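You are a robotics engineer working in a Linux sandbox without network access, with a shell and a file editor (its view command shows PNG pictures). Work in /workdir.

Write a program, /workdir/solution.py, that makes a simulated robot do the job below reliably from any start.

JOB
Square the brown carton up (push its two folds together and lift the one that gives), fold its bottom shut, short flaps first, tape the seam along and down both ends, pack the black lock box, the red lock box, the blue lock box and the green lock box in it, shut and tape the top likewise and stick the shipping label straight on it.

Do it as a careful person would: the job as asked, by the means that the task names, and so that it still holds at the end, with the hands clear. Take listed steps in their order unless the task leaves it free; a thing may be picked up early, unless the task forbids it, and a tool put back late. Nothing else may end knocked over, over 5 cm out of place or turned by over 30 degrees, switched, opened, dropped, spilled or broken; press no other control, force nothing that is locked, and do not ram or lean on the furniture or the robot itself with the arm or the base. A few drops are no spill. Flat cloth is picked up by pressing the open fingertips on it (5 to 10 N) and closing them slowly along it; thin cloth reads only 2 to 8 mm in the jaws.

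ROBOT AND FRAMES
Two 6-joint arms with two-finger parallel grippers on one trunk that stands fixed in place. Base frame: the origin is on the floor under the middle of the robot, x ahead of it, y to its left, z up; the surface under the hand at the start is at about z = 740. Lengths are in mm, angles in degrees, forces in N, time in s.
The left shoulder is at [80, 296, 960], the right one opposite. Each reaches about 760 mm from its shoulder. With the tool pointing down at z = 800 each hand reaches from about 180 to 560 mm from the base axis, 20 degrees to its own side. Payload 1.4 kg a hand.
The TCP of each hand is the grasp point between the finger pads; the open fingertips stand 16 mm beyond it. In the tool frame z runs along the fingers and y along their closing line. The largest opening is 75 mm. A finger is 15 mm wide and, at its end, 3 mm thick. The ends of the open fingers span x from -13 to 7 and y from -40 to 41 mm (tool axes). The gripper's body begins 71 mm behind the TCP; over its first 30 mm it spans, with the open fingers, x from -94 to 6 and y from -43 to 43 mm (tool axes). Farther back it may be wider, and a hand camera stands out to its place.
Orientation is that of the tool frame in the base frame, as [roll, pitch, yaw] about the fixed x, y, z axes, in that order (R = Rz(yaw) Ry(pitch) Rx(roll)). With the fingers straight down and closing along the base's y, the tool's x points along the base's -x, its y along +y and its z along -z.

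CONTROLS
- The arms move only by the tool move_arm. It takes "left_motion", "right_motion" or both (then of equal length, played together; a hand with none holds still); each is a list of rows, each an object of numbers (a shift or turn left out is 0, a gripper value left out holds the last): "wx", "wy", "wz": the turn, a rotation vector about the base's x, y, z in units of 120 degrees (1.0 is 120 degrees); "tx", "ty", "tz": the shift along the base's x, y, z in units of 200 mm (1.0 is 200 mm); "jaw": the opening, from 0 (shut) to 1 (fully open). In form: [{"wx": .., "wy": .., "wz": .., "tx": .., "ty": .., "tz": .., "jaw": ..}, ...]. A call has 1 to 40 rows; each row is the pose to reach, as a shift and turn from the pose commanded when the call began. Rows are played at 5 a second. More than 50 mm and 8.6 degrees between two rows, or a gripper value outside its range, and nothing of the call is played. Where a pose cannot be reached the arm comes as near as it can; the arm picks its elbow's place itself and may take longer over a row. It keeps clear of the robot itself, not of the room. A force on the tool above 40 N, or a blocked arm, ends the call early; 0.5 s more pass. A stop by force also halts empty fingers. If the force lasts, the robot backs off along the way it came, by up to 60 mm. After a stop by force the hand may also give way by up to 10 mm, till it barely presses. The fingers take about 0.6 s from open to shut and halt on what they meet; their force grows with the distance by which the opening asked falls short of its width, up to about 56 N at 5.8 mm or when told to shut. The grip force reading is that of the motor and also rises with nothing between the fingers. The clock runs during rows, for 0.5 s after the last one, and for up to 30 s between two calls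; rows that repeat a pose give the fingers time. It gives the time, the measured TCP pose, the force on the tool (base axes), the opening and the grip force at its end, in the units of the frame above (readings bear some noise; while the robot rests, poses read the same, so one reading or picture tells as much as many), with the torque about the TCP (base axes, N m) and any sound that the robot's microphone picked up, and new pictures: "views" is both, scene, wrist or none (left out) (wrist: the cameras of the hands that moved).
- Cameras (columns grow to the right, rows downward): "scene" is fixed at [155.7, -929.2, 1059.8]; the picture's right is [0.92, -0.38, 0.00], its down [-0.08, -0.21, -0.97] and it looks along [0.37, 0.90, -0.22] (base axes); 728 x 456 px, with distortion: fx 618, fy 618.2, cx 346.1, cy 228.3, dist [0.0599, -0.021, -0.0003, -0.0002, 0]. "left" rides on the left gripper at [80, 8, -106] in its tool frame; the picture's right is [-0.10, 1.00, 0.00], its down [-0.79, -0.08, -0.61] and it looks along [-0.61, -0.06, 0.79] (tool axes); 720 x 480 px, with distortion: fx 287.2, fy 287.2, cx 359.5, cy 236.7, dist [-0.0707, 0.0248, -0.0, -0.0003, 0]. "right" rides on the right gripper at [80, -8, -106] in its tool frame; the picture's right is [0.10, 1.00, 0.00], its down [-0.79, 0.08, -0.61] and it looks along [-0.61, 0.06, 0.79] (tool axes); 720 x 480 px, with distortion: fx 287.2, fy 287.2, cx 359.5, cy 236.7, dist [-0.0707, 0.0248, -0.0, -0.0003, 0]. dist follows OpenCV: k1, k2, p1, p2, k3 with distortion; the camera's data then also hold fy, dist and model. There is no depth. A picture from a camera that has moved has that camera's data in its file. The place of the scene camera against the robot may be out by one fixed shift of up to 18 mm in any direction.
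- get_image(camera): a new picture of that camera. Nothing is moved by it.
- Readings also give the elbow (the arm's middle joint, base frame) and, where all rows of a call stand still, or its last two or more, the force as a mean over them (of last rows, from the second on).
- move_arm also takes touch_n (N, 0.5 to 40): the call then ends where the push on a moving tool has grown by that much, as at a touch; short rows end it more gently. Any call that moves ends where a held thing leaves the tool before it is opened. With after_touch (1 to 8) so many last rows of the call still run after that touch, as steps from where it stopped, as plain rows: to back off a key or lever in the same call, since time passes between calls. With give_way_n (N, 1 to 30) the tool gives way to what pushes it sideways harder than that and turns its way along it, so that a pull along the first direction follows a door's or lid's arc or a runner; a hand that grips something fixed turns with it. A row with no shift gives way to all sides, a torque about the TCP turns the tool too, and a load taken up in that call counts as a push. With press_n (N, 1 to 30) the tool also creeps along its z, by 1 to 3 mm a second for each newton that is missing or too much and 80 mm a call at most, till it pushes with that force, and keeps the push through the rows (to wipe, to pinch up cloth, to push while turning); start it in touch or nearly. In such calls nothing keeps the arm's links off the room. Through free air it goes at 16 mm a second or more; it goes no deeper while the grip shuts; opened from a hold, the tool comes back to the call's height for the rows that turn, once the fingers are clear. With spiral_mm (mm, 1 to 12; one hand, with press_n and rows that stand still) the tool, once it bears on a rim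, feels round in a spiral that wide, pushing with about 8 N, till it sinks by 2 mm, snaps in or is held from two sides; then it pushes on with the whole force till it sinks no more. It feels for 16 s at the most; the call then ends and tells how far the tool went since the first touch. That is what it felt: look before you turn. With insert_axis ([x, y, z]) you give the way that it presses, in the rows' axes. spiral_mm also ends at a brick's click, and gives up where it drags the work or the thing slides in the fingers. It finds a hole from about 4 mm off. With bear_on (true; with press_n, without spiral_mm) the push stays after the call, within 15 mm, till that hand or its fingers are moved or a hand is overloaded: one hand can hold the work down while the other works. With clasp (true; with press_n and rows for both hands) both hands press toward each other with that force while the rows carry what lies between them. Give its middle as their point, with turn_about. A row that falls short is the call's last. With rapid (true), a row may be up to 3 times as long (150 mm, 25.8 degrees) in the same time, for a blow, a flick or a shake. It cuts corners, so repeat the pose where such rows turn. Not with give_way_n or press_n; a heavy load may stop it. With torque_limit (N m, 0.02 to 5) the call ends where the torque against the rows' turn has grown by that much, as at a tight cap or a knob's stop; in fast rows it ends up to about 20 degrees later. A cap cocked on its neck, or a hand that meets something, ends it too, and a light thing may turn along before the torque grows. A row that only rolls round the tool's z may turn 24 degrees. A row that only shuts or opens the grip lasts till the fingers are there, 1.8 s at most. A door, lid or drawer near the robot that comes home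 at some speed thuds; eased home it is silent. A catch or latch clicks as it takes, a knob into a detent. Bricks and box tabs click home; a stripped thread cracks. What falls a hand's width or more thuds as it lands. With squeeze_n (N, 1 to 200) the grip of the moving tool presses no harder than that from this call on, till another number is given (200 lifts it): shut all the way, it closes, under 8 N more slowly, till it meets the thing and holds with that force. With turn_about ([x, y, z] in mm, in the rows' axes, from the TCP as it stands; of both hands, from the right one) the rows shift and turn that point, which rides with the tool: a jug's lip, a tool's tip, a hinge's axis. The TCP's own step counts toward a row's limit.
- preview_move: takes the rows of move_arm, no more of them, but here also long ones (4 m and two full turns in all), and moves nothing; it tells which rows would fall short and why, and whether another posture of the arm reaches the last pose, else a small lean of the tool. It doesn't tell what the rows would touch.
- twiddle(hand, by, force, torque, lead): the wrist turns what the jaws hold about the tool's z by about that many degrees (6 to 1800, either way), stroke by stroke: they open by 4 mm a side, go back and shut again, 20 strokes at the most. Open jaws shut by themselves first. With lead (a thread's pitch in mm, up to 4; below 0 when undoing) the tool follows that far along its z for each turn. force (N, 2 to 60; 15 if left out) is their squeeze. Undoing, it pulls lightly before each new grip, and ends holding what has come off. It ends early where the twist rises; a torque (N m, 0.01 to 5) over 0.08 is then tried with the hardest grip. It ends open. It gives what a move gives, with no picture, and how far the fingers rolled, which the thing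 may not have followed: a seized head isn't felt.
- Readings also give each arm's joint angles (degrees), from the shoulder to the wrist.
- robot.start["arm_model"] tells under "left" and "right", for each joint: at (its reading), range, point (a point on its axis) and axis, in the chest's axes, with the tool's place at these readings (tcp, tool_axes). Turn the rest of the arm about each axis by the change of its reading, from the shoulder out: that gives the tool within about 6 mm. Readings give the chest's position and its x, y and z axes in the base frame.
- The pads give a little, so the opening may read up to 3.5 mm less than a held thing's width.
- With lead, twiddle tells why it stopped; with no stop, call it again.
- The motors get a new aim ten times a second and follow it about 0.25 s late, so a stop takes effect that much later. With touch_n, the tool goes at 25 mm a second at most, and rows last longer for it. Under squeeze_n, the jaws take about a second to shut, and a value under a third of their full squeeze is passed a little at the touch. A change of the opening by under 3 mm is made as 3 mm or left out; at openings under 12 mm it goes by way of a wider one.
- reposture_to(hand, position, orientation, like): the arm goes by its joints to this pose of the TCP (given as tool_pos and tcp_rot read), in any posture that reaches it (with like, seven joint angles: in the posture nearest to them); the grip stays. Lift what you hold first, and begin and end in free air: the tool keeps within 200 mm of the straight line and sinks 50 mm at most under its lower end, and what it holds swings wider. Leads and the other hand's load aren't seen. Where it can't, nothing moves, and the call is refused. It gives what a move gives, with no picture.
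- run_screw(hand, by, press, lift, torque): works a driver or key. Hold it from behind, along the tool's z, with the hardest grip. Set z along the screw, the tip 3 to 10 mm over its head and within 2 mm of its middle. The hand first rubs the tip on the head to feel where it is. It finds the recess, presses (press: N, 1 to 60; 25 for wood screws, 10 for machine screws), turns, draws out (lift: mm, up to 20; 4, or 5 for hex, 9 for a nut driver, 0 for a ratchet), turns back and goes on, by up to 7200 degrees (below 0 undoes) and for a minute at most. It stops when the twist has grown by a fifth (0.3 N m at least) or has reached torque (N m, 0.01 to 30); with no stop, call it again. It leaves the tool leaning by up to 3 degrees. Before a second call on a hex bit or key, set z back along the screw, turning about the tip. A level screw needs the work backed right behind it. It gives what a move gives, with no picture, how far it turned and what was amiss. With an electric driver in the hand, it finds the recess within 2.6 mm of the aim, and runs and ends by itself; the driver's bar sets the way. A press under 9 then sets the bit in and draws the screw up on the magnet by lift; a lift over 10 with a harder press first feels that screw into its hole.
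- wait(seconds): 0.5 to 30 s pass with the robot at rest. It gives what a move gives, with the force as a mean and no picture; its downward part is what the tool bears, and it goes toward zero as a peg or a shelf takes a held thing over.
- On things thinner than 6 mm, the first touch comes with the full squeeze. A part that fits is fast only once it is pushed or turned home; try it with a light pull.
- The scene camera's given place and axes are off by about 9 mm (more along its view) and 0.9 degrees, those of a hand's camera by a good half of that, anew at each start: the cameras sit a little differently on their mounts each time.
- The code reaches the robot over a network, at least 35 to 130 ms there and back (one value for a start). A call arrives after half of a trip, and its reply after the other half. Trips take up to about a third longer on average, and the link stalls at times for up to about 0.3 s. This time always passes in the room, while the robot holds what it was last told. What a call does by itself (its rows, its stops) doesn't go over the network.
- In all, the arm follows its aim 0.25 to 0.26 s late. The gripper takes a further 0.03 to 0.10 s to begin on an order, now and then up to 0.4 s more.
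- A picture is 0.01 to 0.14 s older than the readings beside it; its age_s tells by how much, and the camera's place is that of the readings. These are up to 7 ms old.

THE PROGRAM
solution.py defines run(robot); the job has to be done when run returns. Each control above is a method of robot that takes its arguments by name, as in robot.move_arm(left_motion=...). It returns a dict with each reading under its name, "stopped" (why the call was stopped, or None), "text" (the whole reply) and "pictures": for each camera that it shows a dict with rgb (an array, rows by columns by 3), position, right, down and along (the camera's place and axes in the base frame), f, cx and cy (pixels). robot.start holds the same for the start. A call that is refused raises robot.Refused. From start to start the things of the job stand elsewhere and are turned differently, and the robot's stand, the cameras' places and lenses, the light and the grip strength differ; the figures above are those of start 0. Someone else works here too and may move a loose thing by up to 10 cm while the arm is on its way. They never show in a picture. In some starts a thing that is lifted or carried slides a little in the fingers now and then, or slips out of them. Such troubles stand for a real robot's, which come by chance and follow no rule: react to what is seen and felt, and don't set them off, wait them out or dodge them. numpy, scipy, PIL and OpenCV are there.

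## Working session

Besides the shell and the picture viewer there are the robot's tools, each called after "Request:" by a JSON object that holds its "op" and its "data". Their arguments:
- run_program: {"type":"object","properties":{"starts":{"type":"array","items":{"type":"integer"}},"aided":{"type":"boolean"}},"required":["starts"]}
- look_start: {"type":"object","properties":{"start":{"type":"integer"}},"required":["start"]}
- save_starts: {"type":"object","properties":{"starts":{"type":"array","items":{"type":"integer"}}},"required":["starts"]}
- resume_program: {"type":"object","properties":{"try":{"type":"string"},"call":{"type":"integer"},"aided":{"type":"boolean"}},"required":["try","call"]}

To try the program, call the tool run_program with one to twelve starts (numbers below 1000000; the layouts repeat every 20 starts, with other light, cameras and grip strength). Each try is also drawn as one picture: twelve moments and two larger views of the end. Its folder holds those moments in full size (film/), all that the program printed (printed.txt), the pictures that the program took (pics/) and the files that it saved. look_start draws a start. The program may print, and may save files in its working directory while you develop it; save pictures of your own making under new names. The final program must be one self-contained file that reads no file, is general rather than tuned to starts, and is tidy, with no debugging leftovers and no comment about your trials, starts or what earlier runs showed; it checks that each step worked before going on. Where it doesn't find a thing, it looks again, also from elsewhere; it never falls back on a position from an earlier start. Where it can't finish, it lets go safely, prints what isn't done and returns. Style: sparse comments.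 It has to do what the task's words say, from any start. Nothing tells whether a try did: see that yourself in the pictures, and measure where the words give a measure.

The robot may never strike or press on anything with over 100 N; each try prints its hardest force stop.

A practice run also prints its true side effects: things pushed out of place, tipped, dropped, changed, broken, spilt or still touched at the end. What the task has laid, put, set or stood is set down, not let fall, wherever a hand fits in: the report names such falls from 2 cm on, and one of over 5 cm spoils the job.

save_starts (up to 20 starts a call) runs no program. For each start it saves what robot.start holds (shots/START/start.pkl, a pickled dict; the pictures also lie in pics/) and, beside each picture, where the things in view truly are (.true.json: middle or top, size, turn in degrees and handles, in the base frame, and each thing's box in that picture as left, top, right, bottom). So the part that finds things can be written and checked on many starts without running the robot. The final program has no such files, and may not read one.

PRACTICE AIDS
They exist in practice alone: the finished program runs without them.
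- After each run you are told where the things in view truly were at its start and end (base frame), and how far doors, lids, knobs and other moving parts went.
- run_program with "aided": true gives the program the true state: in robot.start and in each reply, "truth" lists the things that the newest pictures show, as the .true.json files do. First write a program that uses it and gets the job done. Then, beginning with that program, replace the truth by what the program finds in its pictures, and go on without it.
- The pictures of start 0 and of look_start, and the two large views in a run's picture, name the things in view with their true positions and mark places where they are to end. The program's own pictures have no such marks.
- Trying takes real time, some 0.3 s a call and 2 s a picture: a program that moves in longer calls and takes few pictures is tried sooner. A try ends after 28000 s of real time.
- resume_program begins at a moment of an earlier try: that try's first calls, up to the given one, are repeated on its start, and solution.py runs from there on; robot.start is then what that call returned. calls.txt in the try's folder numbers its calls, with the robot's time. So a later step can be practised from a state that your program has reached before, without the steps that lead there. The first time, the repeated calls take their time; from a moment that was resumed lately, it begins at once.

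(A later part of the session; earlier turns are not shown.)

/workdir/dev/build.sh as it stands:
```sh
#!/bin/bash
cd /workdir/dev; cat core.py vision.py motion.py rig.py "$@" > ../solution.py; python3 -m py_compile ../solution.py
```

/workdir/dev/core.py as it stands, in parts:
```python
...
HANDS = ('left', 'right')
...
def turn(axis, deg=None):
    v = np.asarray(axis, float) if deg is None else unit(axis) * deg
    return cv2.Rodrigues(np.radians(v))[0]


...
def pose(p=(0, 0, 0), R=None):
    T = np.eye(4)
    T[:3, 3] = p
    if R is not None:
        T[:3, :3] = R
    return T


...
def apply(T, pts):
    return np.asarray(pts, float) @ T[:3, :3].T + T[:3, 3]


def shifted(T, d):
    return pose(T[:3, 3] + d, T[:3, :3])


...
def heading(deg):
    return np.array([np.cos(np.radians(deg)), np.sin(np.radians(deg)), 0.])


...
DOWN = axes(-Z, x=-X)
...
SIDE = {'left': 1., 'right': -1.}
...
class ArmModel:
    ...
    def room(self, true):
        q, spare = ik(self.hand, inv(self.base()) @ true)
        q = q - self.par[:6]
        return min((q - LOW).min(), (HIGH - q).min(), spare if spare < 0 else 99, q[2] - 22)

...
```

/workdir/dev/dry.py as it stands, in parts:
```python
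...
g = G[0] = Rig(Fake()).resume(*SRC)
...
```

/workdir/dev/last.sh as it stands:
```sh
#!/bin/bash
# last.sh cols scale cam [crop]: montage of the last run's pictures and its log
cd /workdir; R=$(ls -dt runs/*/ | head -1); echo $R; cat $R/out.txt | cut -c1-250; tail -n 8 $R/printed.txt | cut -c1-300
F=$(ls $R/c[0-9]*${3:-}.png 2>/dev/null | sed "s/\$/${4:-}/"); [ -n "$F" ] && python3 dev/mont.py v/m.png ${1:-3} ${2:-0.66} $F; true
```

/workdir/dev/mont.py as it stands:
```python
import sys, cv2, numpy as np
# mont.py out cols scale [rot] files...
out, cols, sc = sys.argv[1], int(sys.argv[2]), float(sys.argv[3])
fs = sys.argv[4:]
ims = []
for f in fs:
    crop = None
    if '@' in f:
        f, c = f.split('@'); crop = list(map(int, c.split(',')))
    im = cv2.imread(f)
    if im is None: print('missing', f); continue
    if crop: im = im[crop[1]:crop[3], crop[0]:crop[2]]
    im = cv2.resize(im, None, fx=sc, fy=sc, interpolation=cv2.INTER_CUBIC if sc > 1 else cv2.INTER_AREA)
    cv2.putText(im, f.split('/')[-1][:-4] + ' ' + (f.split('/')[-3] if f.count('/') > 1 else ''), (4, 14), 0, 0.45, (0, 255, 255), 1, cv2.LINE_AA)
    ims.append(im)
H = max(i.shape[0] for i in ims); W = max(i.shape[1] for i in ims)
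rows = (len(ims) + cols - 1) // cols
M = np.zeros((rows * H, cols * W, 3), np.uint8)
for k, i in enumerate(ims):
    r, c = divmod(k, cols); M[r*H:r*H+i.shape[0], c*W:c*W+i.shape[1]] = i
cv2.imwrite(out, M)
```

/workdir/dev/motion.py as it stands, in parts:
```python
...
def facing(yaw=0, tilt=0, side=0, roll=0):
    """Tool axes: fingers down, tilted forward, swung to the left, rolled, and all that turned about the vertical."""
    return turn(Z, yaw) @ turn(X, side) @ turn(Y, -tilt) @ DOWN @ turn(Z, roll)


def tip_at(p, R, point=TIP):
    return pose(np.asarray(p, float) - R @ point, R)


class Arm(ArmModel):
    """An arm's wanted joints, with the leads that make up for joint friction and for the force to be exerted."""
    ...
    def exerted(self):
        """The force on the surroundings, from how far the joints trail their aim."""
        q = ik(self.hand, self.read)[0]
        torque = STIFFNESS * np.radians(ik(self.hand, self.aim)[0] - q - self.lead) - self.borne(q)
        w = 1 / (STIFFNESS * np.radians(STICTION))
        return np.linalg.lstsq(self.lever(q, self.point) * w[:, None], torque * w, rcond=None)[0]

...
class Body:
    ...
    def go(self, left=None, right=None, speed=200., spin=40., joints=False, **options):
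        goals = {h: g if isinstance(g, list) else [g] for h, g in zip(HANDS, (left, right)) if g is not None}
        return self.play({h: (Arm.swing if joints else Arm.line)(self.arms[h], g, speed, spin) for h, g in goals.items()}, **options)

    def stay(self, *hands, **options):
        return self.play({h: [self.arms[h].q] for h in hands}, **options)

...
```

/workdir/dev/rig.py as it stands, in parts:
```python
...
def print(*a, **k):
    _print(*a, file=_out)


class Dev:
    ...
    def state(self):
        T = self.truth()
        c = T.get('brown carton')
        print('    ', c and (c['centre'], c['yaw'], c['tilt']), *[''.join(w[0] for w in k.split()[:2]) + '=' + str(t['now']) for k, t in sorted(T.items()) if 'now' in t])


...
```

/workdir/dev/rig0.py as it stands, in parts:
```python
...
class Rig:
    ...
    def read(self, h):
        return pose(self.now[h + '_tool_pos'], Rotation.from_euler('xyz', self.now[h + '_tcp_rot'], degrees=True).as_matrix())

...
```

Request:
{"op": "resume_program", "data": {"try": "012_start1", "call": 5, "aided": true}}

```text
start 1: the program crashed; ended at 14 s after 0 calls; force stops 0; side effects: none; picture: runs/013_start1/film.png
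truly, at the start (base frame, mm): brown carton middle [470.0, -23.0, 742.0], turned -82.0 degrees; black lock box middle [268.0, 166.0, 758.0], turned -104.0 degrees; brown carton inside top [430.0, -29.0, 818.0], turned -82.0 degrees; red lock box middle [314.0, 290.0, 758.0], turned 99.0 degrees; blue lock box middle [472.0, 174.0, 758.0], turned 136.0 degrees; green lock box middle [455.0, 325.0, 758.0], turned 154.0 degrees; shipping label middle [630.0, 228.0, 815.0], turned -102.0 degrees; brown carton left bottom flap middle [385.0, 0.0, 748.0], turned to 0.0 degrees (shut 90.0, open 0.0); brown carton front bottom flap middle [387.0, -35.0, 742.0], turned to 0.0 degrees (shut 90.0, open 0.0); brown carton left wall middle [465.0, 12.0, 748.0], turned to 2.0 degrees (shut 90.0, open 0.0); brown carton back bottom flap middle [409.0, -183.0, 751.0], turned to 0.0 degrees (shut 90.0, open 0.0); brown carton back wall middle [492.0, -171.0, 751.0], turned to 178.0 degrees (shut 90.0, open 0.0); brown carton left top flap middle [544.0, 23.0, 748.0], turned to 0.0 degrees (shut 90.0, open 0.0); brown carton front top flap middle [553.0, -11.0, 742.0], turned to 0.0 degrees (shut 90.0, open 0.0); brown carton back top flap middle [574.0, -159.0, 751.0], turned to 0.0 degrees (shut 90.0, open 0.0); blue tape gun middle [391.0, -359.0, 769.0], turned 5.0 degrees
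truly, at the end (base frame, mm): brown carton middle [470.0, -23.0, 742.0], turned -82.0 degrees; black lock box middle [268.0, 166.0, 758.0], turned -104.0 degrees; brown carton inside top [430.0, -29.0, 818.0], turned -82.0 degrees; red lock box middle [314.0, 290.0, 758.0], turned 99.0 degrees; blue lock box middle [472.0, 174.0, 758.0], turned 136.0 degrees; green lock box middle [455.0, 325.0, 758.0], turned 154.0 degrees; shipping label middle [630.0, 228.0, 815.0], turned -102.0 degrees; brown carton back bottom flap middle [409.0, -183.0, 751.0], turned to 0.0 degrees (shut 90.0, open 0.0); brown carton back wall middle [492.0, -171.0, 751.0], turned to 178.0 degrees (shut 90.0, open 0.0); blue tape gun middle [391.0, -359.0, 769.0], turned 5.0 degrees; brown carton back top flap middle [574.0, -159.0, 751.0], turned to 0.0 degrees (shut 90.0, open 0.0); brown carton right top flap middle [576.0, -194.0, 744.0], turned to -0.0 degrees (shut 90.0, open 0.0); brown carton front bottom flap middle [387.0, -35.0, 742.0], turned to 0.0 degrees (shut 90.0, open 0.0); brown carton left bottom flap middle [385.0, 0.0, 748.0], turned to 0.0 degrees (shut 90.0, open 0.0); brown carton left wall middle [465.0, 12.0, 748.0], turned to 2.0 degrees (shut 90.0, open 0.0); brown carton front top flap middle [553.0, -11.0, 742.0], turned to 0.0 degrees (shut 90.0, open 0.0)
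truly, parts that move: brown carton left bottom flap turns from 90 (shut) to 0 (open) degrees: 0 at the start, 0 to 0 on the way, 0 at the end; brown carton front bottom flap turns from 90 (shut) to 0 (open) degrees: 0 at the start, 0 to 0 on the way, 0 at the end; brown carton left wall turns from 90 (shut) to 0 (open) degrees: 2 at the start, 2 to 2 on the way, 2 at the end; brown carton back bottom flap turns from 90 (shut) to 0 (open) degrees: 0 at the start, 0 to 0 on the way, 0 at the end; brown carton back wall turns from 90 (shut) to 0 (open) degrees: 178 at the start, 178 to 178 on the way, 178 at the end; brown carton left top flap turns from 90 (shut) to 0 (open) degrees: 0 at the start, 0 to 0 on the way, 0 at the end; brown carton front top flap turns from 90 (shut) to 0 (open) degrees: 0 at the start, 0 to 0 on the way, 0 at the end; brown carton back top flap turns from 90 (shut) to 0 (open) degrees: 0 at the start, 0 to 0 on the way, 0 at the end
Traceback (most recent call last):
  File "solution.py", line 629, in run
    g = Rig(robot).resume(*SRC)
  File "solution.py", line 559, in resume
    self.arms[h].__dict__.update(copy.deepcopy(self.log[-1]['arms'][h]))
                                               ~~~~~~~~^^^^
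IndexError: list index out of range
```

```bash
cd /workdir; cat runs/012_start1/calls.txt | cut -c1-100 | tail -8; dev/last.sh 3 .6 | cut -c1-200
```

```text
22 55.8 s move_arm
23 58.2 s move_arm
24 60.4 s move_arm
25 63.4 s move_arm
26 66.0 s move_arm
27 68.8 s move_arm
28 72.2 s move_arm
29 75.4 s move_arm
runs/013_start1/
  File "solution.py", line 629, in run
    g = Rig(robot).resume(*SRC)
  File "solution.py", line 559, in resume
    self.arms[h].__dict__.update(copy.deepcopy(self.log[-1]['arms'][h]))
                                               ~~~~~~~~^^^^
IndexError: list index out of range
```

Request:
{"op": "resume_program", "data": {"try": "012_start1", "call": 28, "aided": true}}

```text
start 1: the program ran to its end; ended at 131 s after 11 calls; force stops 0; side effects: ct carton front bottom is still touched; picture: runs/014_start1/film.png
truly, at the start (base frame, mm): brown carton middle [470.0, -23.0, 742.0], turned -82.0 degrees; black lock box middle [268.0, 166.0, 758.0], turned -104.0 degrees; brown carton inside top [430.0, -29.0, 818.0], turned -82.0 degrees; red lock box middle [314.0, 290.0, 758.0], turned 99.0 degrees; blue lock box middle [472.0, 174.0, 758.0], turned 136.0 degrees; green lock box middle [455.0, 325.0, 758.0], turned 154.0 degrees; shipping label middle [630.0, 228.0, 815.0], turned -102.0 degrees; brown carton left bottom flap middle [385.0, 0.0, 748.0], turned to 0.0 degrees (shut 90.0, open 0.0); brown carton front bottom flap middle [387.0, -35.0, 742.0], turned to 0.0 degrees (shut 90.0, open 0.0); brown carton left wall middle [465.0, 12.0, 748.0], turned to 2.0 degrees (shut 90.0, open 0.0); brown carton back bottom flap middle [409.0, -183.0, 751.0], turned to 0.0 degrees (shut 90.0, open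 0.0); brown carton back wall middle [492.0, -171.0, 751.0], turned to 178.0 degrees (shut 90.0, open 0.0); brown carton left top flap middle [544.0, 23.0, 748.0], turned to 0.0 degrees (shut 90.0, open 0.0); brown carton front top flap middle [553.0, -11.0, 742.0], turned to 0.0 degrees (shut 90.0, open 0.0); brown carton back top flap middle [574.0, -159.0, 751.0], turned to 0.0 degrees (shut 90.0, open 0.0); blue tape gun middle [391.0, -359.0, 769.0], turned 5.0 degrees
truly, at the end (base frame, mm): brown carton middle [473.0, -19.0, 742.0], turned -81.0 degrees; black lock box middle [268.0, 166.0, 758.0], turned -104.0 degrees; brown carton inside top [434.0, -26.0, 819.0], turned -81.0 degrees; brown carton front bottom flap middle [390.0, -33.0, 742.0], turned to -0.0 degrees (shut 90.0, open 0.0); brown carton right wall middle [491.0, -129.0, 819.0], turned to 90.1 degrees (shut 90.0, open 0.0); brown carton left bottom flap middle [376.0, 79.0, 819.0], turned to 0.0 degrees (shut 90.0, open 0.0); brown carton right bottom flap middle [412.0, -142.0, 819.0], turned to -0.0 degrees (shut 90.0, open 0.0); brown carton right top flap middle [570.0, -117.0, 819.0], turned to -0.0 degrees (shut 90.0, open 0.0); brown carton back bottom flap middle [390.0, -32.0, 895.0], turned to 0.0 degrees (shut 90.0, open 0.0); brown carton left wall middle [455.0, 91.0, 819.0], turned to 90.1 degrees (shut 90.0, open 0.0); blue tape gun middle [391.0, -359.0, 769.0], turned 5.0 degrees; brown carton back wall middle [473.0, -19.0, 895.0], turned to 89.9 degrees (shut 90.0, open 0.0); brown carton front top flap middle [556.0, -6.0, 742.0], turned to 0.1 degrees (shut 90.0, open 0.0); brown carton back top flap middle [556.0, -5.0, 895.0], turned to 0.0 degrees (shut 90.0,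 open 0.0); brown carton left top flap middle [534.0, 104.0, 819.0], turned to 0.0 degrees (shut 90.0, open 0.0); carton leaflet middle [827.0, -94.0, 873.0], turned -81.0 degrees
truly, parts that move: brown carton left bottom flap turns from 90 (shut) to 0 (open) degrees: 0 at the start, 0 to 0 on the way, 0 at the end; brown carton front bottom flap turns from 90 (shut) to 0 (open) degrees: 0 at the start, -0.1 to 0.2 on the way, -0 at the end; brown carton left wall turns from 90 (shut) to 0 (open) degrees: 2 at the start, 2 to 133.4 on the way, 90.1 at the end; brown carton back bottom flap turns from 90 (shut) to 0 (open) degrees: 0 at the start, 0 to 0 on the way, 0 at the end; brown carton back wall turns from 90 (shut) to 0 (open) degrees: 178 at the start, 46.6 to 178 on the way, 89.9 at the end; brown carton left top flap turns from 90 (shut) to 0 (open) degrees: 0 at the start, 0 to 0 on the way, 0 at the end; brown carton front top flap turns from 90 (shut) to 0 (open) degrees: 0 at the start, 0 to 0.1 on the way, 0.1 at the end; brown carton back top flap turns from 90 (shut) to 0 (open) degrees: 0 at the start, 0 to 0 on the way, 0 at the end
```

```bash
cd /workdir; dev/last.sh 3 .6 | cut -c1-200
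```

```text
runs/014_start1/
resumed 28 72.2
100 50 [ 1.9  1.1 -3. ]
     ([472.0, -20.0, 742.0], -81.0, 0) bb=0.0 bt=0.0 bw=78.9 fb=-0.0 lb=0.0 lt=0.0 lw=101.1 rb=-0.0 rt=-0.0 rw=101.1
[ 0.6  0.9 -2.2]
     ([473.0, -19.0, 742.0], -81.0, 0) bb=0.0 bt=0.0 bw=147.1 fb=-0.0 lb=0.0 lw=32.9 rb=-0.0 rt=-0.0 rw=32.9
115 2 [-0.2  0.8  0.3]
     ([473.0, -19.0, 742.0], -81.0, 0) bb=0.0 bt=0.0 bw=65.2 fb=-0.0 lb=0.0 lt=0.0 lw=114.8 rb=-0.0 rt=-0.0 rw=114.8
[ 0.1 -0.2 -0.4]
     ([473.0, -19.0, 742.0], -81.0, 0) bb=0.0 bt=0.0 bw=123.8 fb=-0.0 lb=0.0 lw=56.2 rb=-0.0 rt=-0.0 rw=56.2
135 2 [-0.1  1.3 -0.9]
     ([473.0, -19.0, 742.0], -81.0, 0) bb=0.0 bt=0.0 bw=46.8 fb=0.2 lb=0.0 lt=0.0 lw=133.2 rb=-0.0 rt=-0.0 rw=133.2
[ 0.1  0.2 -0.5]
     ([473.0, -19.0, 742.0], -81.0, 0) bb=0.0 bt=0.0 bw=104.7 fb=-0.0 lb=0.0 lw=75.3 rb=-0.0 rt=-0.0 rw=75.3
135 50 [ 0.3  1.4 -1. ]
     ([473.0, -19.0, 742.0], -81.0, 0) bb=0.0 bt=0.0 bw=46.6 fb=-0.0 lb=0.0 lt=0.0 lw=133.4 rb=-0.0 rt=-0.0 rw=133.4
[ 0.2 -0.1 -0.2]
     ([473.0, -19.0, 742.0], -81.0, 0) bb=0.0 bt=0.0 bw=89.9 fb=-0.0 lb=0.0 lw=90.1 rb=-0.0 rt=-0.0 rw=90.1
     ([473.0, -19.0, 742.0], -81.0, 0) bb=0.0 bt=0.0 bw=89.9 fb=-0.0 ft=0.1 lb=0.0 lt=0.0 lw=90.1 rb=-0.0 rt=-0.0 rw=90.1
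```

```bash
cd /workdir; cat > dev/r1.py <<'E'
exec(open('/workdir/dev/lib.py').read())
A={h:Arm(h,pose([300,200*SIDE[h],950],DOWN)) for h in HANDS}
def tool(h,c,psi,p,lean,roll):
    s=SIDE[h]
    R=turn(Z,psi)@turn(Y,-p)@turn(X,-s*lean)@DOWN@turn(Z,roll)
    return tip_at(np.array(c)+s*113.5*heading(psi+90),R)
for x,y,psi in ((350,-110,0),(400,-110,0),(450,-110,0),(400,-150,0),(400,-110,-15),(400,-110,15),(400,-50,0)):
  print(x,y,psi)
  for h in HANDS:
    o=[]
    for lean in (35,50,65):
      for roll in (0,-90*SIDE[h]):
        ok=[p for p in range(-60,150,5) if all(A[h].room(tool(h,(x,y,z),psi,p,lean,roll))>8 for z in (820,880))]
        o.append(f'l{lean} r{roll:.0f}: {ok[0]}..{ok[-1]}' if ok else f'l{lean} r{roll:.0f}: none')
    print('   ',h[0],' | '.join(o))
E
python3 dev/r1.py
```

```text
350 -110 0
    l l35 r0: -35..65 | l35 r-90: none | l50 r0: -50..60 | l50 r-90: none | l65 r0: -60..55 | l65 r-90: none
    r l35 r0: -20..50 | l35 r90: -25..55 | l50 r0: -20..70 | l50 r90: -25..70 | l65 r0: -15..65 | l65 r90: -20..65
400 -110 0
    l l35 r0: -25..70 | l35 r-90: 55..60 | l50 r0: -40..65 | l50 r-90: 50..60 | l65 r0: -60..65 | l65 r-90: 50..55
    r l35 r0: -15..65 | l35 r90: -20..65 | l50 r0: -15..70 | l50 r90: -20..75 | l65 r0: -5..70 | l65 r90: -15..65
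450 -110 0
    l l35 r0: -15..75 | l35 r-90: 50..65 | l50 r0: -30..70 | l50 r-90: 40..65 | l65 r0: -50..70 | l65 r-90: 45..70
    r l35 r0: -5..70 | l35 r90: -10..70 | l50 r0: -5..75 | l50 r90: -10..75 | l65 r0: 0..80 | l65 r90: -5..70
400 -150 0
    l l35 r0: -25..75 | l35 r-90: 60..65 | l50 r0: -45..70 | l50 r-90: 55..60 | l65 r0: -60..65 | l65 r-90: none
    r l35 r0: -10..70 | l35 r90: -15..70 | l50 r0: -5..80 | l50 r90: -10..80 | l65 r0: 5..65 | l65 r90: 0..65
400 -110 -15
    l l35 r0: -5..75 | l35 r-90: -15..70 | l50 r0: -10..75 | l50 r-90: -20..70 | l65 r0: -15..80 | l65 r-90: -25..80
    r l35 r0: -30..50 | l35 r90: -35..40 | l50 r0: -35..55 | l50 r90: -40..55 | l65 r0: -40..65 | l65 r90: -45..60
400 -110 15
    l l35 r0: -55..70 | l35 r-90: none | l50 r0: -60..60 | l50 r-90: none | l65 r0: -60..50 | l65 r-90: none
    r l35 r0: 0..75 | l35 r90: -5..75 | l50 r0: 10..80 | l50 r90: 5..75 | l65 r0: 40..70 | l65 r90: 30..70
400 -50 0
    l l35 r0: -25..65 | l35 r-90: -30..60 | l50 r0: -35..65 | l50 r-90: -40..55 | l65 r0: -50..65 | l65 r-90: -55..60
    r l35 r0: -20..65 | l35 r90: -25..60 | l50 r0: -20..65 | l50 r90: -30..65 | l65 r0: -25..70 | l65 r90: -30..70
```

```bash
cd /workdir; cat > dev/e5.py <<'E'


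SRC = ('014_start1', None)


def main(g):
    g.quiet = True
    C = pose([473, -19, 740], turn(Z, 9))
    P = lambda *p: apply(C, p)
    def R(a):
        c, s = np.cos(np.radians(a)), np.sin(np.radians(a))
        return tip_at(P(-45.5 - 48 * c - 6 * s, -70, 153.5 - 48 * s + 6 * c), facing(8, 10 + max(a, 0) * .35, 12))
    g.go(right=[shifted(g.right.goal, [0, 0, 70]), shifted(R(-10), [0, 0, 15])], speed=120)
    at = -10
    for top, hold, low in ((75, 1, -5), (75, 25, 0), (75, 50, 5), (75, 100, 10), (75, 200, 20)):
        g.go(right=[R(a) for a in np.linspace(at, top, 7)[1:]], speed=80, hold=hold); print(top, hold / 5, g.right.exerted()); g.state()
        g.go(right=[R(a) for a in np.linspace(top, low, 7)[1:]], speed=80, hold=1); print(g.right.exerted()); g.state()
        at = low
    g.stay('right', hold=39, views='both'); g.state()
E
dev/build.sh e5.py; python3 dev/dry.py 39 | tail -3
```

```text
[-0. -0.  0.]
     ([473.0, -19.0, 742.0], -81.0, 0) bb=0.0 bt=0.0 bw=89.9 fb=-0.0 ft=0.1 lb=0.0 lt=0.0 lw=90.1 rb=-0.0 rt=-0.0 rw=90.1
     ([473.0, -19.0, 742.0], -81.0, 0) bb=0.0 bt=0.0 bw=89.9 fb=-0.0 ft=0.1 lb=0.0 lt=0.0 lw=90.1 rb=-0.0 rt=-0.0 rw=90.1
```

Request:
{"op": "resume_program", "data": {"try": "014_start1", "call": 39, "aided": true}}

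```text
start 1: the program ran to its end; ended at 160 s after 12 calls; force stops 0; side effects: ct carton back bottom is still touched; ct carton front bottom is still touched; picture: runs/015_start1/film.png
truly, at the start (base frame, mm): brown carton middle [470.0, -23.0, 742.0], turned -82.0 degrees; black lock box middle [268.0, 166.0, 758.0], turned -104.0 degrees; brown carton inside top [430.0, -29.0, 818.0], turned -82.0 degrees; red lock box middle [314.0, 290.0, 758.0], turned 99.0 degrees; blue lock box middle [472.0, 174.0, 758.0], turned 136.0 degrees; green lock box middle [455.0, 325.0, 758.0], turned 154.0 degrees; shipping label middle [630.0, 228.0, 815.0], turned -102.0 degrees; brown carton left bottom flap middle [385.0, 0.0, 748.0], turned to 0.0 degrees (shut 90.0, open 0.0); brown carton front bottom flap middle [387.0, -35.0, 742.0], turned to 0.0 degrees (shut 90.0, open 0.0); brown carton left wall middle [465.0, 12.0, 748.0], turned to 2.0 degrees (shut 90.0, open 0.0); brown carton back bottom flap middle [409.0, -183.0, 751.0], turned to 0.0 degrees (shut 90.0, open 0.0); brown carton back wall middle [492.0, -171.0, 751.0], turned to 178.0 degrees (shut 90.0, open 0.0); brown carton left top flap middle [544.0, 23.0, 748.0], turned to 0.0 degrees (shut 90.0, open 0.0); brown carton front top flap middle [553.0, -11.0, 742.0], turned to 0.0 degrees (shut 90.0, open 0.0); brown carton back top flap middle [574.0, -159.0, 751.0], turned to 0.0 degrees (shut 90.0, open 0.0); blue tape gun middle [391.0, -359.0, 769.0], turned 5.0 degrees
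truly, at the end (base frame, mm): brown carton middle [473.0, -19.0, 742.0], turned -81.0 degrees; black lock box middle [268.0, 166.0, 758.0], turned -104.0 degrees; brown carton inside top [434.0, -26.0, 818.0], turned -81.0 degrees; brown carton front bottom flap middle [391.0, -33.0, 742.0], turned to -0.0 degrees (shut 90.0, open 0.0); brown carton right bottom flap middle [412.0, -139.0, 819.0], turned to -0.0 degrees (shut 90.0, open 0.0); brown carton back bottom flap middle [407.0, -23.0, 863.0], turned to 57.2 degrees (shut 90.0, open 0.0); brown carton right wall middle [491.0, -126.0, 819.0], turned to 92.6 degrees (shut 90.0, open 0.0); brown carton left bottom flap middle [376.0, 83.0, 818.0], turned to -1.4 degrees (shut 90.0, open 0.0); brown carton back wall middle [472.0, -12.0, 895.0], turned to 87.4 degrees (shut 90.0, open 0.0); brown carton left wall middle [455.0, 95.0, 819.0], turned to 92.6 degrees (shut 90.0, open 0.0); brown carton right top flap middle [570.0, -113.0, 818.0], turned to -0.0 degrees (shut 90.0, open 0.0); brown carton back top flap middle [555.0, 1.0, 895.0], turned to 0.0 degrees (shut 90.0, open 0.0); brown carton front top flap middle [556.0, -6.0, 742.0], turned to 0.1 degrees (shut 90.0, open 0.0); brown carton left top flap middle [534.0, 108.0, 819.0], turned to 0.0 degrees (shut 90.0, open 0.0); blue tape gun middle [391.0, -359.0, 769.0], turned 5.0 degrees; label feeder middle [656.0, 223.0, 777.0], turned -102.0 degrees
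truly, parts that move: brown carton left bottom flap turns from 90 (shut) to 0 (open) degrees: 0 at the start, -3.8 to 0 on the way, -1.4 at the end; brown carton front bottom flap turns from 90 (shut) to 0 (open) degrees: 0 at the start, -0.1 to 0.2 on the way, -0 at the end; brown carton left wall turns from 90 (shut) to 0 (open) degrees: 2 at the start, 2 to 133.4 on the way, 92.6 at the end; brown carton back bottom flap turns from 90 (shut) to 0 (open) degrees: 0 at the start, 0 to 64 on the way, 57.2 at the end; brown carton back wall turns from 90 (shut) to 0 (open) degrees: 178 at the start, 46.6 to 178 on the way, 87.4 at the end; brown carton left top flap turns from 90 (shut) to 0 (open) degrees: 0 at the start, 0 to 0 on the way, 0 at the end; brown carton front top flap turns from 90 (shut) to 0 (open) degrees: 0 at the start, 0 to 0.1 on the way, 0.1 at the end; brown carton back top flap turns from 90 (shut) to 0 (open) degrees: 0 at the start, 0 to 0 on the way, 0 at the end
```

```bash
cd /workdir; dev/last.sh 3 .6 | cut -c1-200
```

```text
runs/015_start1/
resumed 39 130.8
#41 t=135.4 (9) | l [350.9 -18.1 741.3] err [-3.4  0.9 -1.7] F [  0.2   0.  -11.3] w 0.0 | r [402.3 -86.4 861.7] err [-18.7  11.7  13. ] F [ 11.4   4.4 -14.9] w 0.0 right hand out of reach, approached
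75 0.2 [0. 0. 0.]
     ([473.0, -19.0, 742.0], -81.0, 0) bb=42.7 bt=0.0 bw=82.2 fb=-0.0 ft=0.1 lb=-3.8 lt=0.0 lw=97.8 rb=-0.0 rt=-0.0 rw=97.8
[-3.6  1.5  5.5]
     ([473.0, -19.0, 742.0], -81.0, 0) bb=26.4 bt=0.0 bw=93.9 fb=-0.1 ft=0.1 lb=-1.4 lt=0.0 lw=86.1 rb=-0.0 rt=-0.0 rw=86.1
#43 t=139.4 (16) | l [351.  -18.1 741.3] err [-3.3  0.9 -1.7] F [  0.2   0.  -11.2] w 0.0 | r [ 421.7 -105.3  861.4] err [ 0.7 -7.2 12.7] F [ 10.2   7.1 -14.4] w 0.0 right hand out of reach, approache
75 5.0 [0. 0. 0.]
     ([473.0, -19.0, 742.0], -81.0, 0) bb=64.0 bt=0.0 bw=90.7 fb=-0.0 ft=0.1 lb=-1.4 lt=0.0 lw=89.3 rb=-0.0 rt=-0.0 rw=89.3
#44 t=140.2 (18) | l [351.  -18.1 741.3] err [-3.3  0.9 -1.7] F [  0.2   0.  -11.2] w 0.0 right hand out of reach, approached as far as the arm can: row 1 (row 1: the arm would meet the other arm; sho
[0. 0. 0.]
     ([473.0, -19.0, 742.0], -81.0, 0) bb=64.0 bt=0.0 bw=90.7 fb=-0.0 ft=0.1 lb=-1.4 lt=0.0 lw=89.3 rb=-0.0 rt=-0.0 rw=89.3
#45 t=142.5 (22) | l [351.  -18.1 741.3] err [-3.3  0.9 -1.7] F [  0.2   0.  -11.2] w 0.0 | r [411.8 -99.7 848.5] err [-9.1 -1.6 -0.1] F [ 6.3  3.1 -6.8] w 0.0 right hand out of reach, approached as f
75 10.0 [0. 0. 0.]
     ([473.0, -19.0, 742.0], -81.0, 0) bb=61.9 bt=0.0 bw=88.1 fb=-0.0 ft=0.1 lb=-1.4 lt=0.0 lw=91.9 rb=-0.0 rt=-0.0 rw=91.9
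[-1.7 -0.   4.2]
     ([473.0, -19.0, 742.0], -81.0, 0) bb=32.7 bt=0.0 bw=89.8 fb=-0.0 ft=0.1 lb=-1.4 lt=0.0 lw=90.2 rb=-0.0 rt=-0.0 rw=90.2
#47 t=146.3 (29) | l [351.  -18.1 741.3] err [-3.3  0.9 -1.7] F [  0.2   0.  -11.2] w 0.0 | r [ 410.1 -101.7  849.5] err [-10.9  -3.6   0.8] F [ 7.7  4.2 -9.3] w 0.0 right hand out of reach, approache
75 20.0 [0. 0. 0.]
     ([473.0, -19.0, 742.0], -81.0, 0) bb=59.6 bt=0.0 bw=87.7 fb=-0.0 ft=0.1 lb=-1.4 lt=0.0 lw=92.3 rb=-0.0 rt=-0.0 rw=92.3
[-1.6 -0.3  3.1]
     ([473.0, -19.0, 742.0], -81.0, 0) bb=32.7 bt=0.0 bw=89.8 fb=-0.0 ft=0.1 lb=-1.4 lt=0.0 lw=90.2 rb=-0.0 rt=-0.0 rw=90.2
#49 t=150.3 (36) | l [351.  -18.1 741.3] err [-3.3  0.9 -1.7] F [  0.2   0.  -11.2] w 0.0 | r [ 411.6 -100.2  855.6] err [-9.4 -2.1  6.9] F [  9.5   5.3 -12.5] w 0.0 right hand out of reach, approache
75 40.0 [0. 0. 0.]
     ([473.0, -19.0, 742.0], -81.0, 0) bb=57.2 bt=0.0 bw=87.6 fb=-0.0 ft=0.1 lb=-1.4 lt=0.0 lw=92.4 rb=-0.0 rt=-0.0 rw=92.4
#50 t=151.1 (37) | l [351.  -18.1 741.3] err [-3.3  0.9 -1.7] F [  0.2   0.  -11.2] w 0.0 | r [ 412.5 -101.   855.4] err [ 20.1   1.6 -27.3] F [-32.2 -17.9  38.7] w 0.0 right hand out of reach, approa
[0. 0. 0.]
     ([473.0, -19.0, 742.0], -81.0, 0) bb=57.4 bt=0.0 bw=87.5 fb=-0.0 ft=0.1 lb=-1.4 lt=0.0 lw=92.5 rb=-0.0 rt=-0.0 rw=92.5
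     ([473.0, -19.0, 742.0], -81.0, 0) bb=57.2 bt=0.0 bw=87.4 fb=-0.0 ft=0.1 lb=-1.4 lt=0.0 lw=92.6 rb=-0.0 rt=-0.0 rw=92.6
```

```bash
cd /workdir; grep -o "right hand out of reach.*" runs/015_start1/out.txt runs/009_start1/out.txt | cut -c1-330 | head -9; dev/last.sh 2 .8 >/dev/null
```

```text
runs/015_start1/out.txt:right hand out of reach, approached as far as the arm can: row 7 (row 7: the arm would meet the other arm; short by 5.0 mm and 2.0 degrees)
runs/015_start1/out.txt:right hand out of reach, approached as far as the arm can: row 6 (row 6: the arm would meet the other arm; short by 13.0 mm and 5.0 degrees)
runs/015_start1/out.txt:right hand out of reach, approached as far as the arm can: row 1 (row 1: the arm would meet the other arm; short by 19.0 mm and 4.0 degrees)
runs/015_start1/out.txt:right hand out of reach, approached as far as the arm can: row 8 (row 8: the arm would meet the other arm; short by 11.0 mm and 4.0 degrees)
runs/015_start1/out.txt:right hand out of reach, approached as far as the arm can: row 6 (row 6: the arm would meet the other arm; short by 10.0 mm and 4.0 degrees)
runs/015_start1/out.txt:right hand out of reach, approached as far as the arm can: row 6 (row 6: the arm would meet the other arm; short by 11.0 mm and 4.0 degrees)
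runs/015_start1/out.txt:right hand out of reach, approached as far as the arm can: row 1 (row 1: the arm would meet the other arm; short by 7.0 mm and 1.0 degrees)
runs/009_start1/out.txt:right hand out of reach, approached as far as the arm can: row 5 (row 5: the arm would meet the other arm; short by 7.0 mm and 0.0 degrees) stops so far: 1, the hardest at 40 N
```

View /workdir/runs/015_start1/film/11_160s.png

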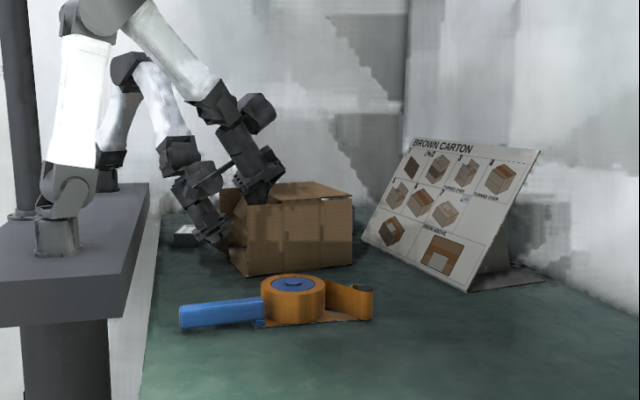

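```bash
cd /workdir; ls; ls dev; cat dev/core.py
```

```text
__pycache__
dev
pics
runs
shots
solution.py
start0
v
build.sh
cal0.pkl
cal1.pkl
cal11.pkl
camerr.py
chk.py
chk2.py
core.py
dry.py
e1.py
e2.py
e3.py
e4.py
e5.py
e_cal.py
fit1.py
fr.py
kin0.py
kp.py
last.sh
lay.py
lib.py
mont.py
motion.py
pick_cal.py
r1.py
rig.py
rig0.py
sfm.py
t_ik.py
vision.py
import numpy as np
import cv2
from scipy.spatial.transform import Rotation
from scipy.optimize import least_squares

HANDS = ('left', 'right')
X, Y, Z = np.eye(3)


def unit(v):
    v = np.asarray(v, float)
    return v / np.linalg.norm(v)


def turn(axis, deg=None):
    v = np.asarray(axis, float) if deg is None else unit(axis) * deg
    return cv2.Rodrigues(np.radians(v))[0]


def rotvec(R):
    return Rotation.from_matrix(R).as_rotvec(degrees=True)


def pose(p=(0, 0, 0), R=None):
    T = np.eye(4)
    T[:3, 3] = p
    if R is not None:
        T[:3, :3] = R
    return T


def inv(T):
    return pose(-T[:3, :3].T @ T[:3, 3], T[:3, :3].T)


def apply(T, pts):
    return np.asarray(pts, float) @ T[:3, :3].T + T[:3, 3]


def shifted(T, d):
    return pose(T[:3, 3] + d, T[:3, :3])


def blend(A, B, a):
    return pose(A[:3, 3] * (1 - a) + B[:3, 3] * a, turn(a * rotvec(B[:3, :3] @ A[:3, :3].T)) @ A[:3, :3])


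def apart(A, B):
    return np.linalg.norm(A[:3, 3] - B[:3, 3]), np.linalg.norm(rotvec(B[:3, :3] @ A[:3, :3].T))


def axes(z, x=None, y=None):
    z = unit(z)
    if x is not None:
        y = np.cross(z, x)
    x = unit(np.cross(y, z))
    return np.c_[x, np.cross(z, x), z]


def heading(deg):
    return np.array([np.cos(np.radians(deg)), np.sin(np.radians(deg)), 0.])


def wrap(deg, period=360.):
    return (deg + period / 2) % period - period / 2


DOWN = axes(-Z, x=-X)
LOW = np.array([-148., -88, 2, -88, 2, -118])
HIGH = np.array([173., 118, 175, 88, 178, 118])
SIDE = {'left': 1., 'right': -1.}
WRIST_TO_TCP = np.array([44., 0., 166.3])


def chain(hand, q):
    s = SIDE[hand]
    T = pose([60, 300 * s, 960], turn(Z, -s * q[0]))
    out = [T]
    for p, axis, a in (([20, 0, 0], Y, q[1]), ([0, 0, 264], Y, q[2] - 90), ([245, 0, 60], Y, q[3]),
                       ([74, 0, 0], Z, s * (q[4] - 90)), ([0, 0, 0], X, -s * q[5])):
        T = T @ pose(p, turn(axis * a))
        out.append(T)
    out.append(T @ pose(R=turn(Y, 90)) @ pose(WRIST_TO_TCP))
    return out


def fk(hand, q):
    return chain(hand, q)[-1]


def ik(hand, T):
    s = SIDE[hand]
    R = T[:3, :3]
    w = T[:3, 3] - R @ WRIST_TO_TCP - [60, 300 * s, 960]
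    yaw = np.arctan2(w[1], w[0])
    c, n = np.cos(yaw), np.sin(yaw)
    L = np.array([[c, n, 0], [-n, c, 0], [0, 0, 1]]) @ R
    side = np.arcsin(np.clip(L[1, 2], -1, 1))
    pitch = np.arctan2(-L[2, 2], L[0, 2])
    roll = np.arctan2(L[1, 0], L[1, 1])
    r = np.hypot(w[0], w[1]) - 20 - 74 * np.cos(pitch)
    z = w[2] + 74 * np.sin(pitch)
    d, fore = np.hypot(r, z), np.hypot(245, 60)
    spare = 264 + fore - d
    d = np.clip(d, 20, 264 + fore)
    q1 = np.arctan2(r, z) - np.arccos(np.clip((264 ** 2 + d * d - fore ** 2) / (528 * d), -1, 1))
    bend = np.arccos(np.clip((d * d - 264 ** 2 - fore ** 2) / (528 * fore), -1, 1))
    q2 = bend + np.arctan2(60, 245)
    q = np.degrees([-s * yaw, q1, q2, pitch - q1 - q2 + np.pi / 2, np.pi / 2 + s * side, -s * roll])
    q[3] = wrap(q[3])
    return q, min((q - LOW).min(), (HIGH - q).min(), spare / 2)


LINK_MASSES = ((1, [0, 0, 132], 1.47), (2, [122, 0, 50], .98), (3, [50, 0, 20], .47), (4, [20, 0, 0], .4),
               (5, [90, 0, 0], .5), (6, [80, 0, -106], .08))


def joint_axes(hand, frames):
    s = SIDE[hand]
    local = (-s * Z, Y, Y, Y, s * Z, -s * X)
    return np.array([T[:3, :3] @ a for T, a in zip(frames, local)]), np.array([T[:3, 3] for T in frames[:6]])


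def weight_torques(hand, q, load=None):
    frames = chain(hand, q)
    A, O = joint_axes(hand, frames)
    tau = np.zeros(6)
    for link, centre, mass in LINK_MASSES + ((load,) if load else ()):
        r = apply(frames[link], centre) - O
        tau[:link + 1] += (9.81e-3 * mass * (A[:, 1] * r[:, 0] - A[:, 0] * r[:, 1]))[:link + 1]
    return tau


class ArmModel:
    """Maps motor readings to true poses: joint offsets (6), camera mount (6), joint give per N m (6), base (6)."""
    MEAN = np.array([0.] * 12 + [0, .05, .05, .5, .9, 1.] + [0, -.9, 0, 0, 0, 0])
    SPREAD = np.array([3, 2, 2, 4, 3, 6] + [.5] * 3 + [3.5] * 3 + [1e-3, .04, .08, .3, .4, .3] + [.5, .5, 1e-3] + [30.] * 3)

    def __init__(self, hand):
        self.hand = hand
        self.par = self.MEAN.copy()
        self.load = None

    def base(self):
        foot = pose([60, 300 * SIDE[self.hand], 960])
        return foot @ pose(self.par[21:], turn(self.par[18:21])) @ inv(foot)

    def error(self, q):
        return self.par[:6] + self.par[12:18] * weight_torques(self.hand, q, self.load)

    def true(self, read):
        q = ik(self.hand, read)[0]
        return self.base() @ fk(self.hand, q + self.error(q))

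    def joints(self, true):
        q = ik(self.hand, inv(self.base()) @ true)[0]
        return q - self.error(q - self.par[:6])

    def room(self, true):
        q, spare = ik(self.hand, inv(self.base()) @ true)
        q = q - self.par[:6]
        return min((q - LOW).min(), (HIGH - q).min(), spare if spare < 0 else 99, q[2] - 22)

    def camera(self, read, told):
        mount = inv(read) @ told
        return self.true(read) @ mount @ pose(self.par[9:12], turn(self.par[6:9]))
```

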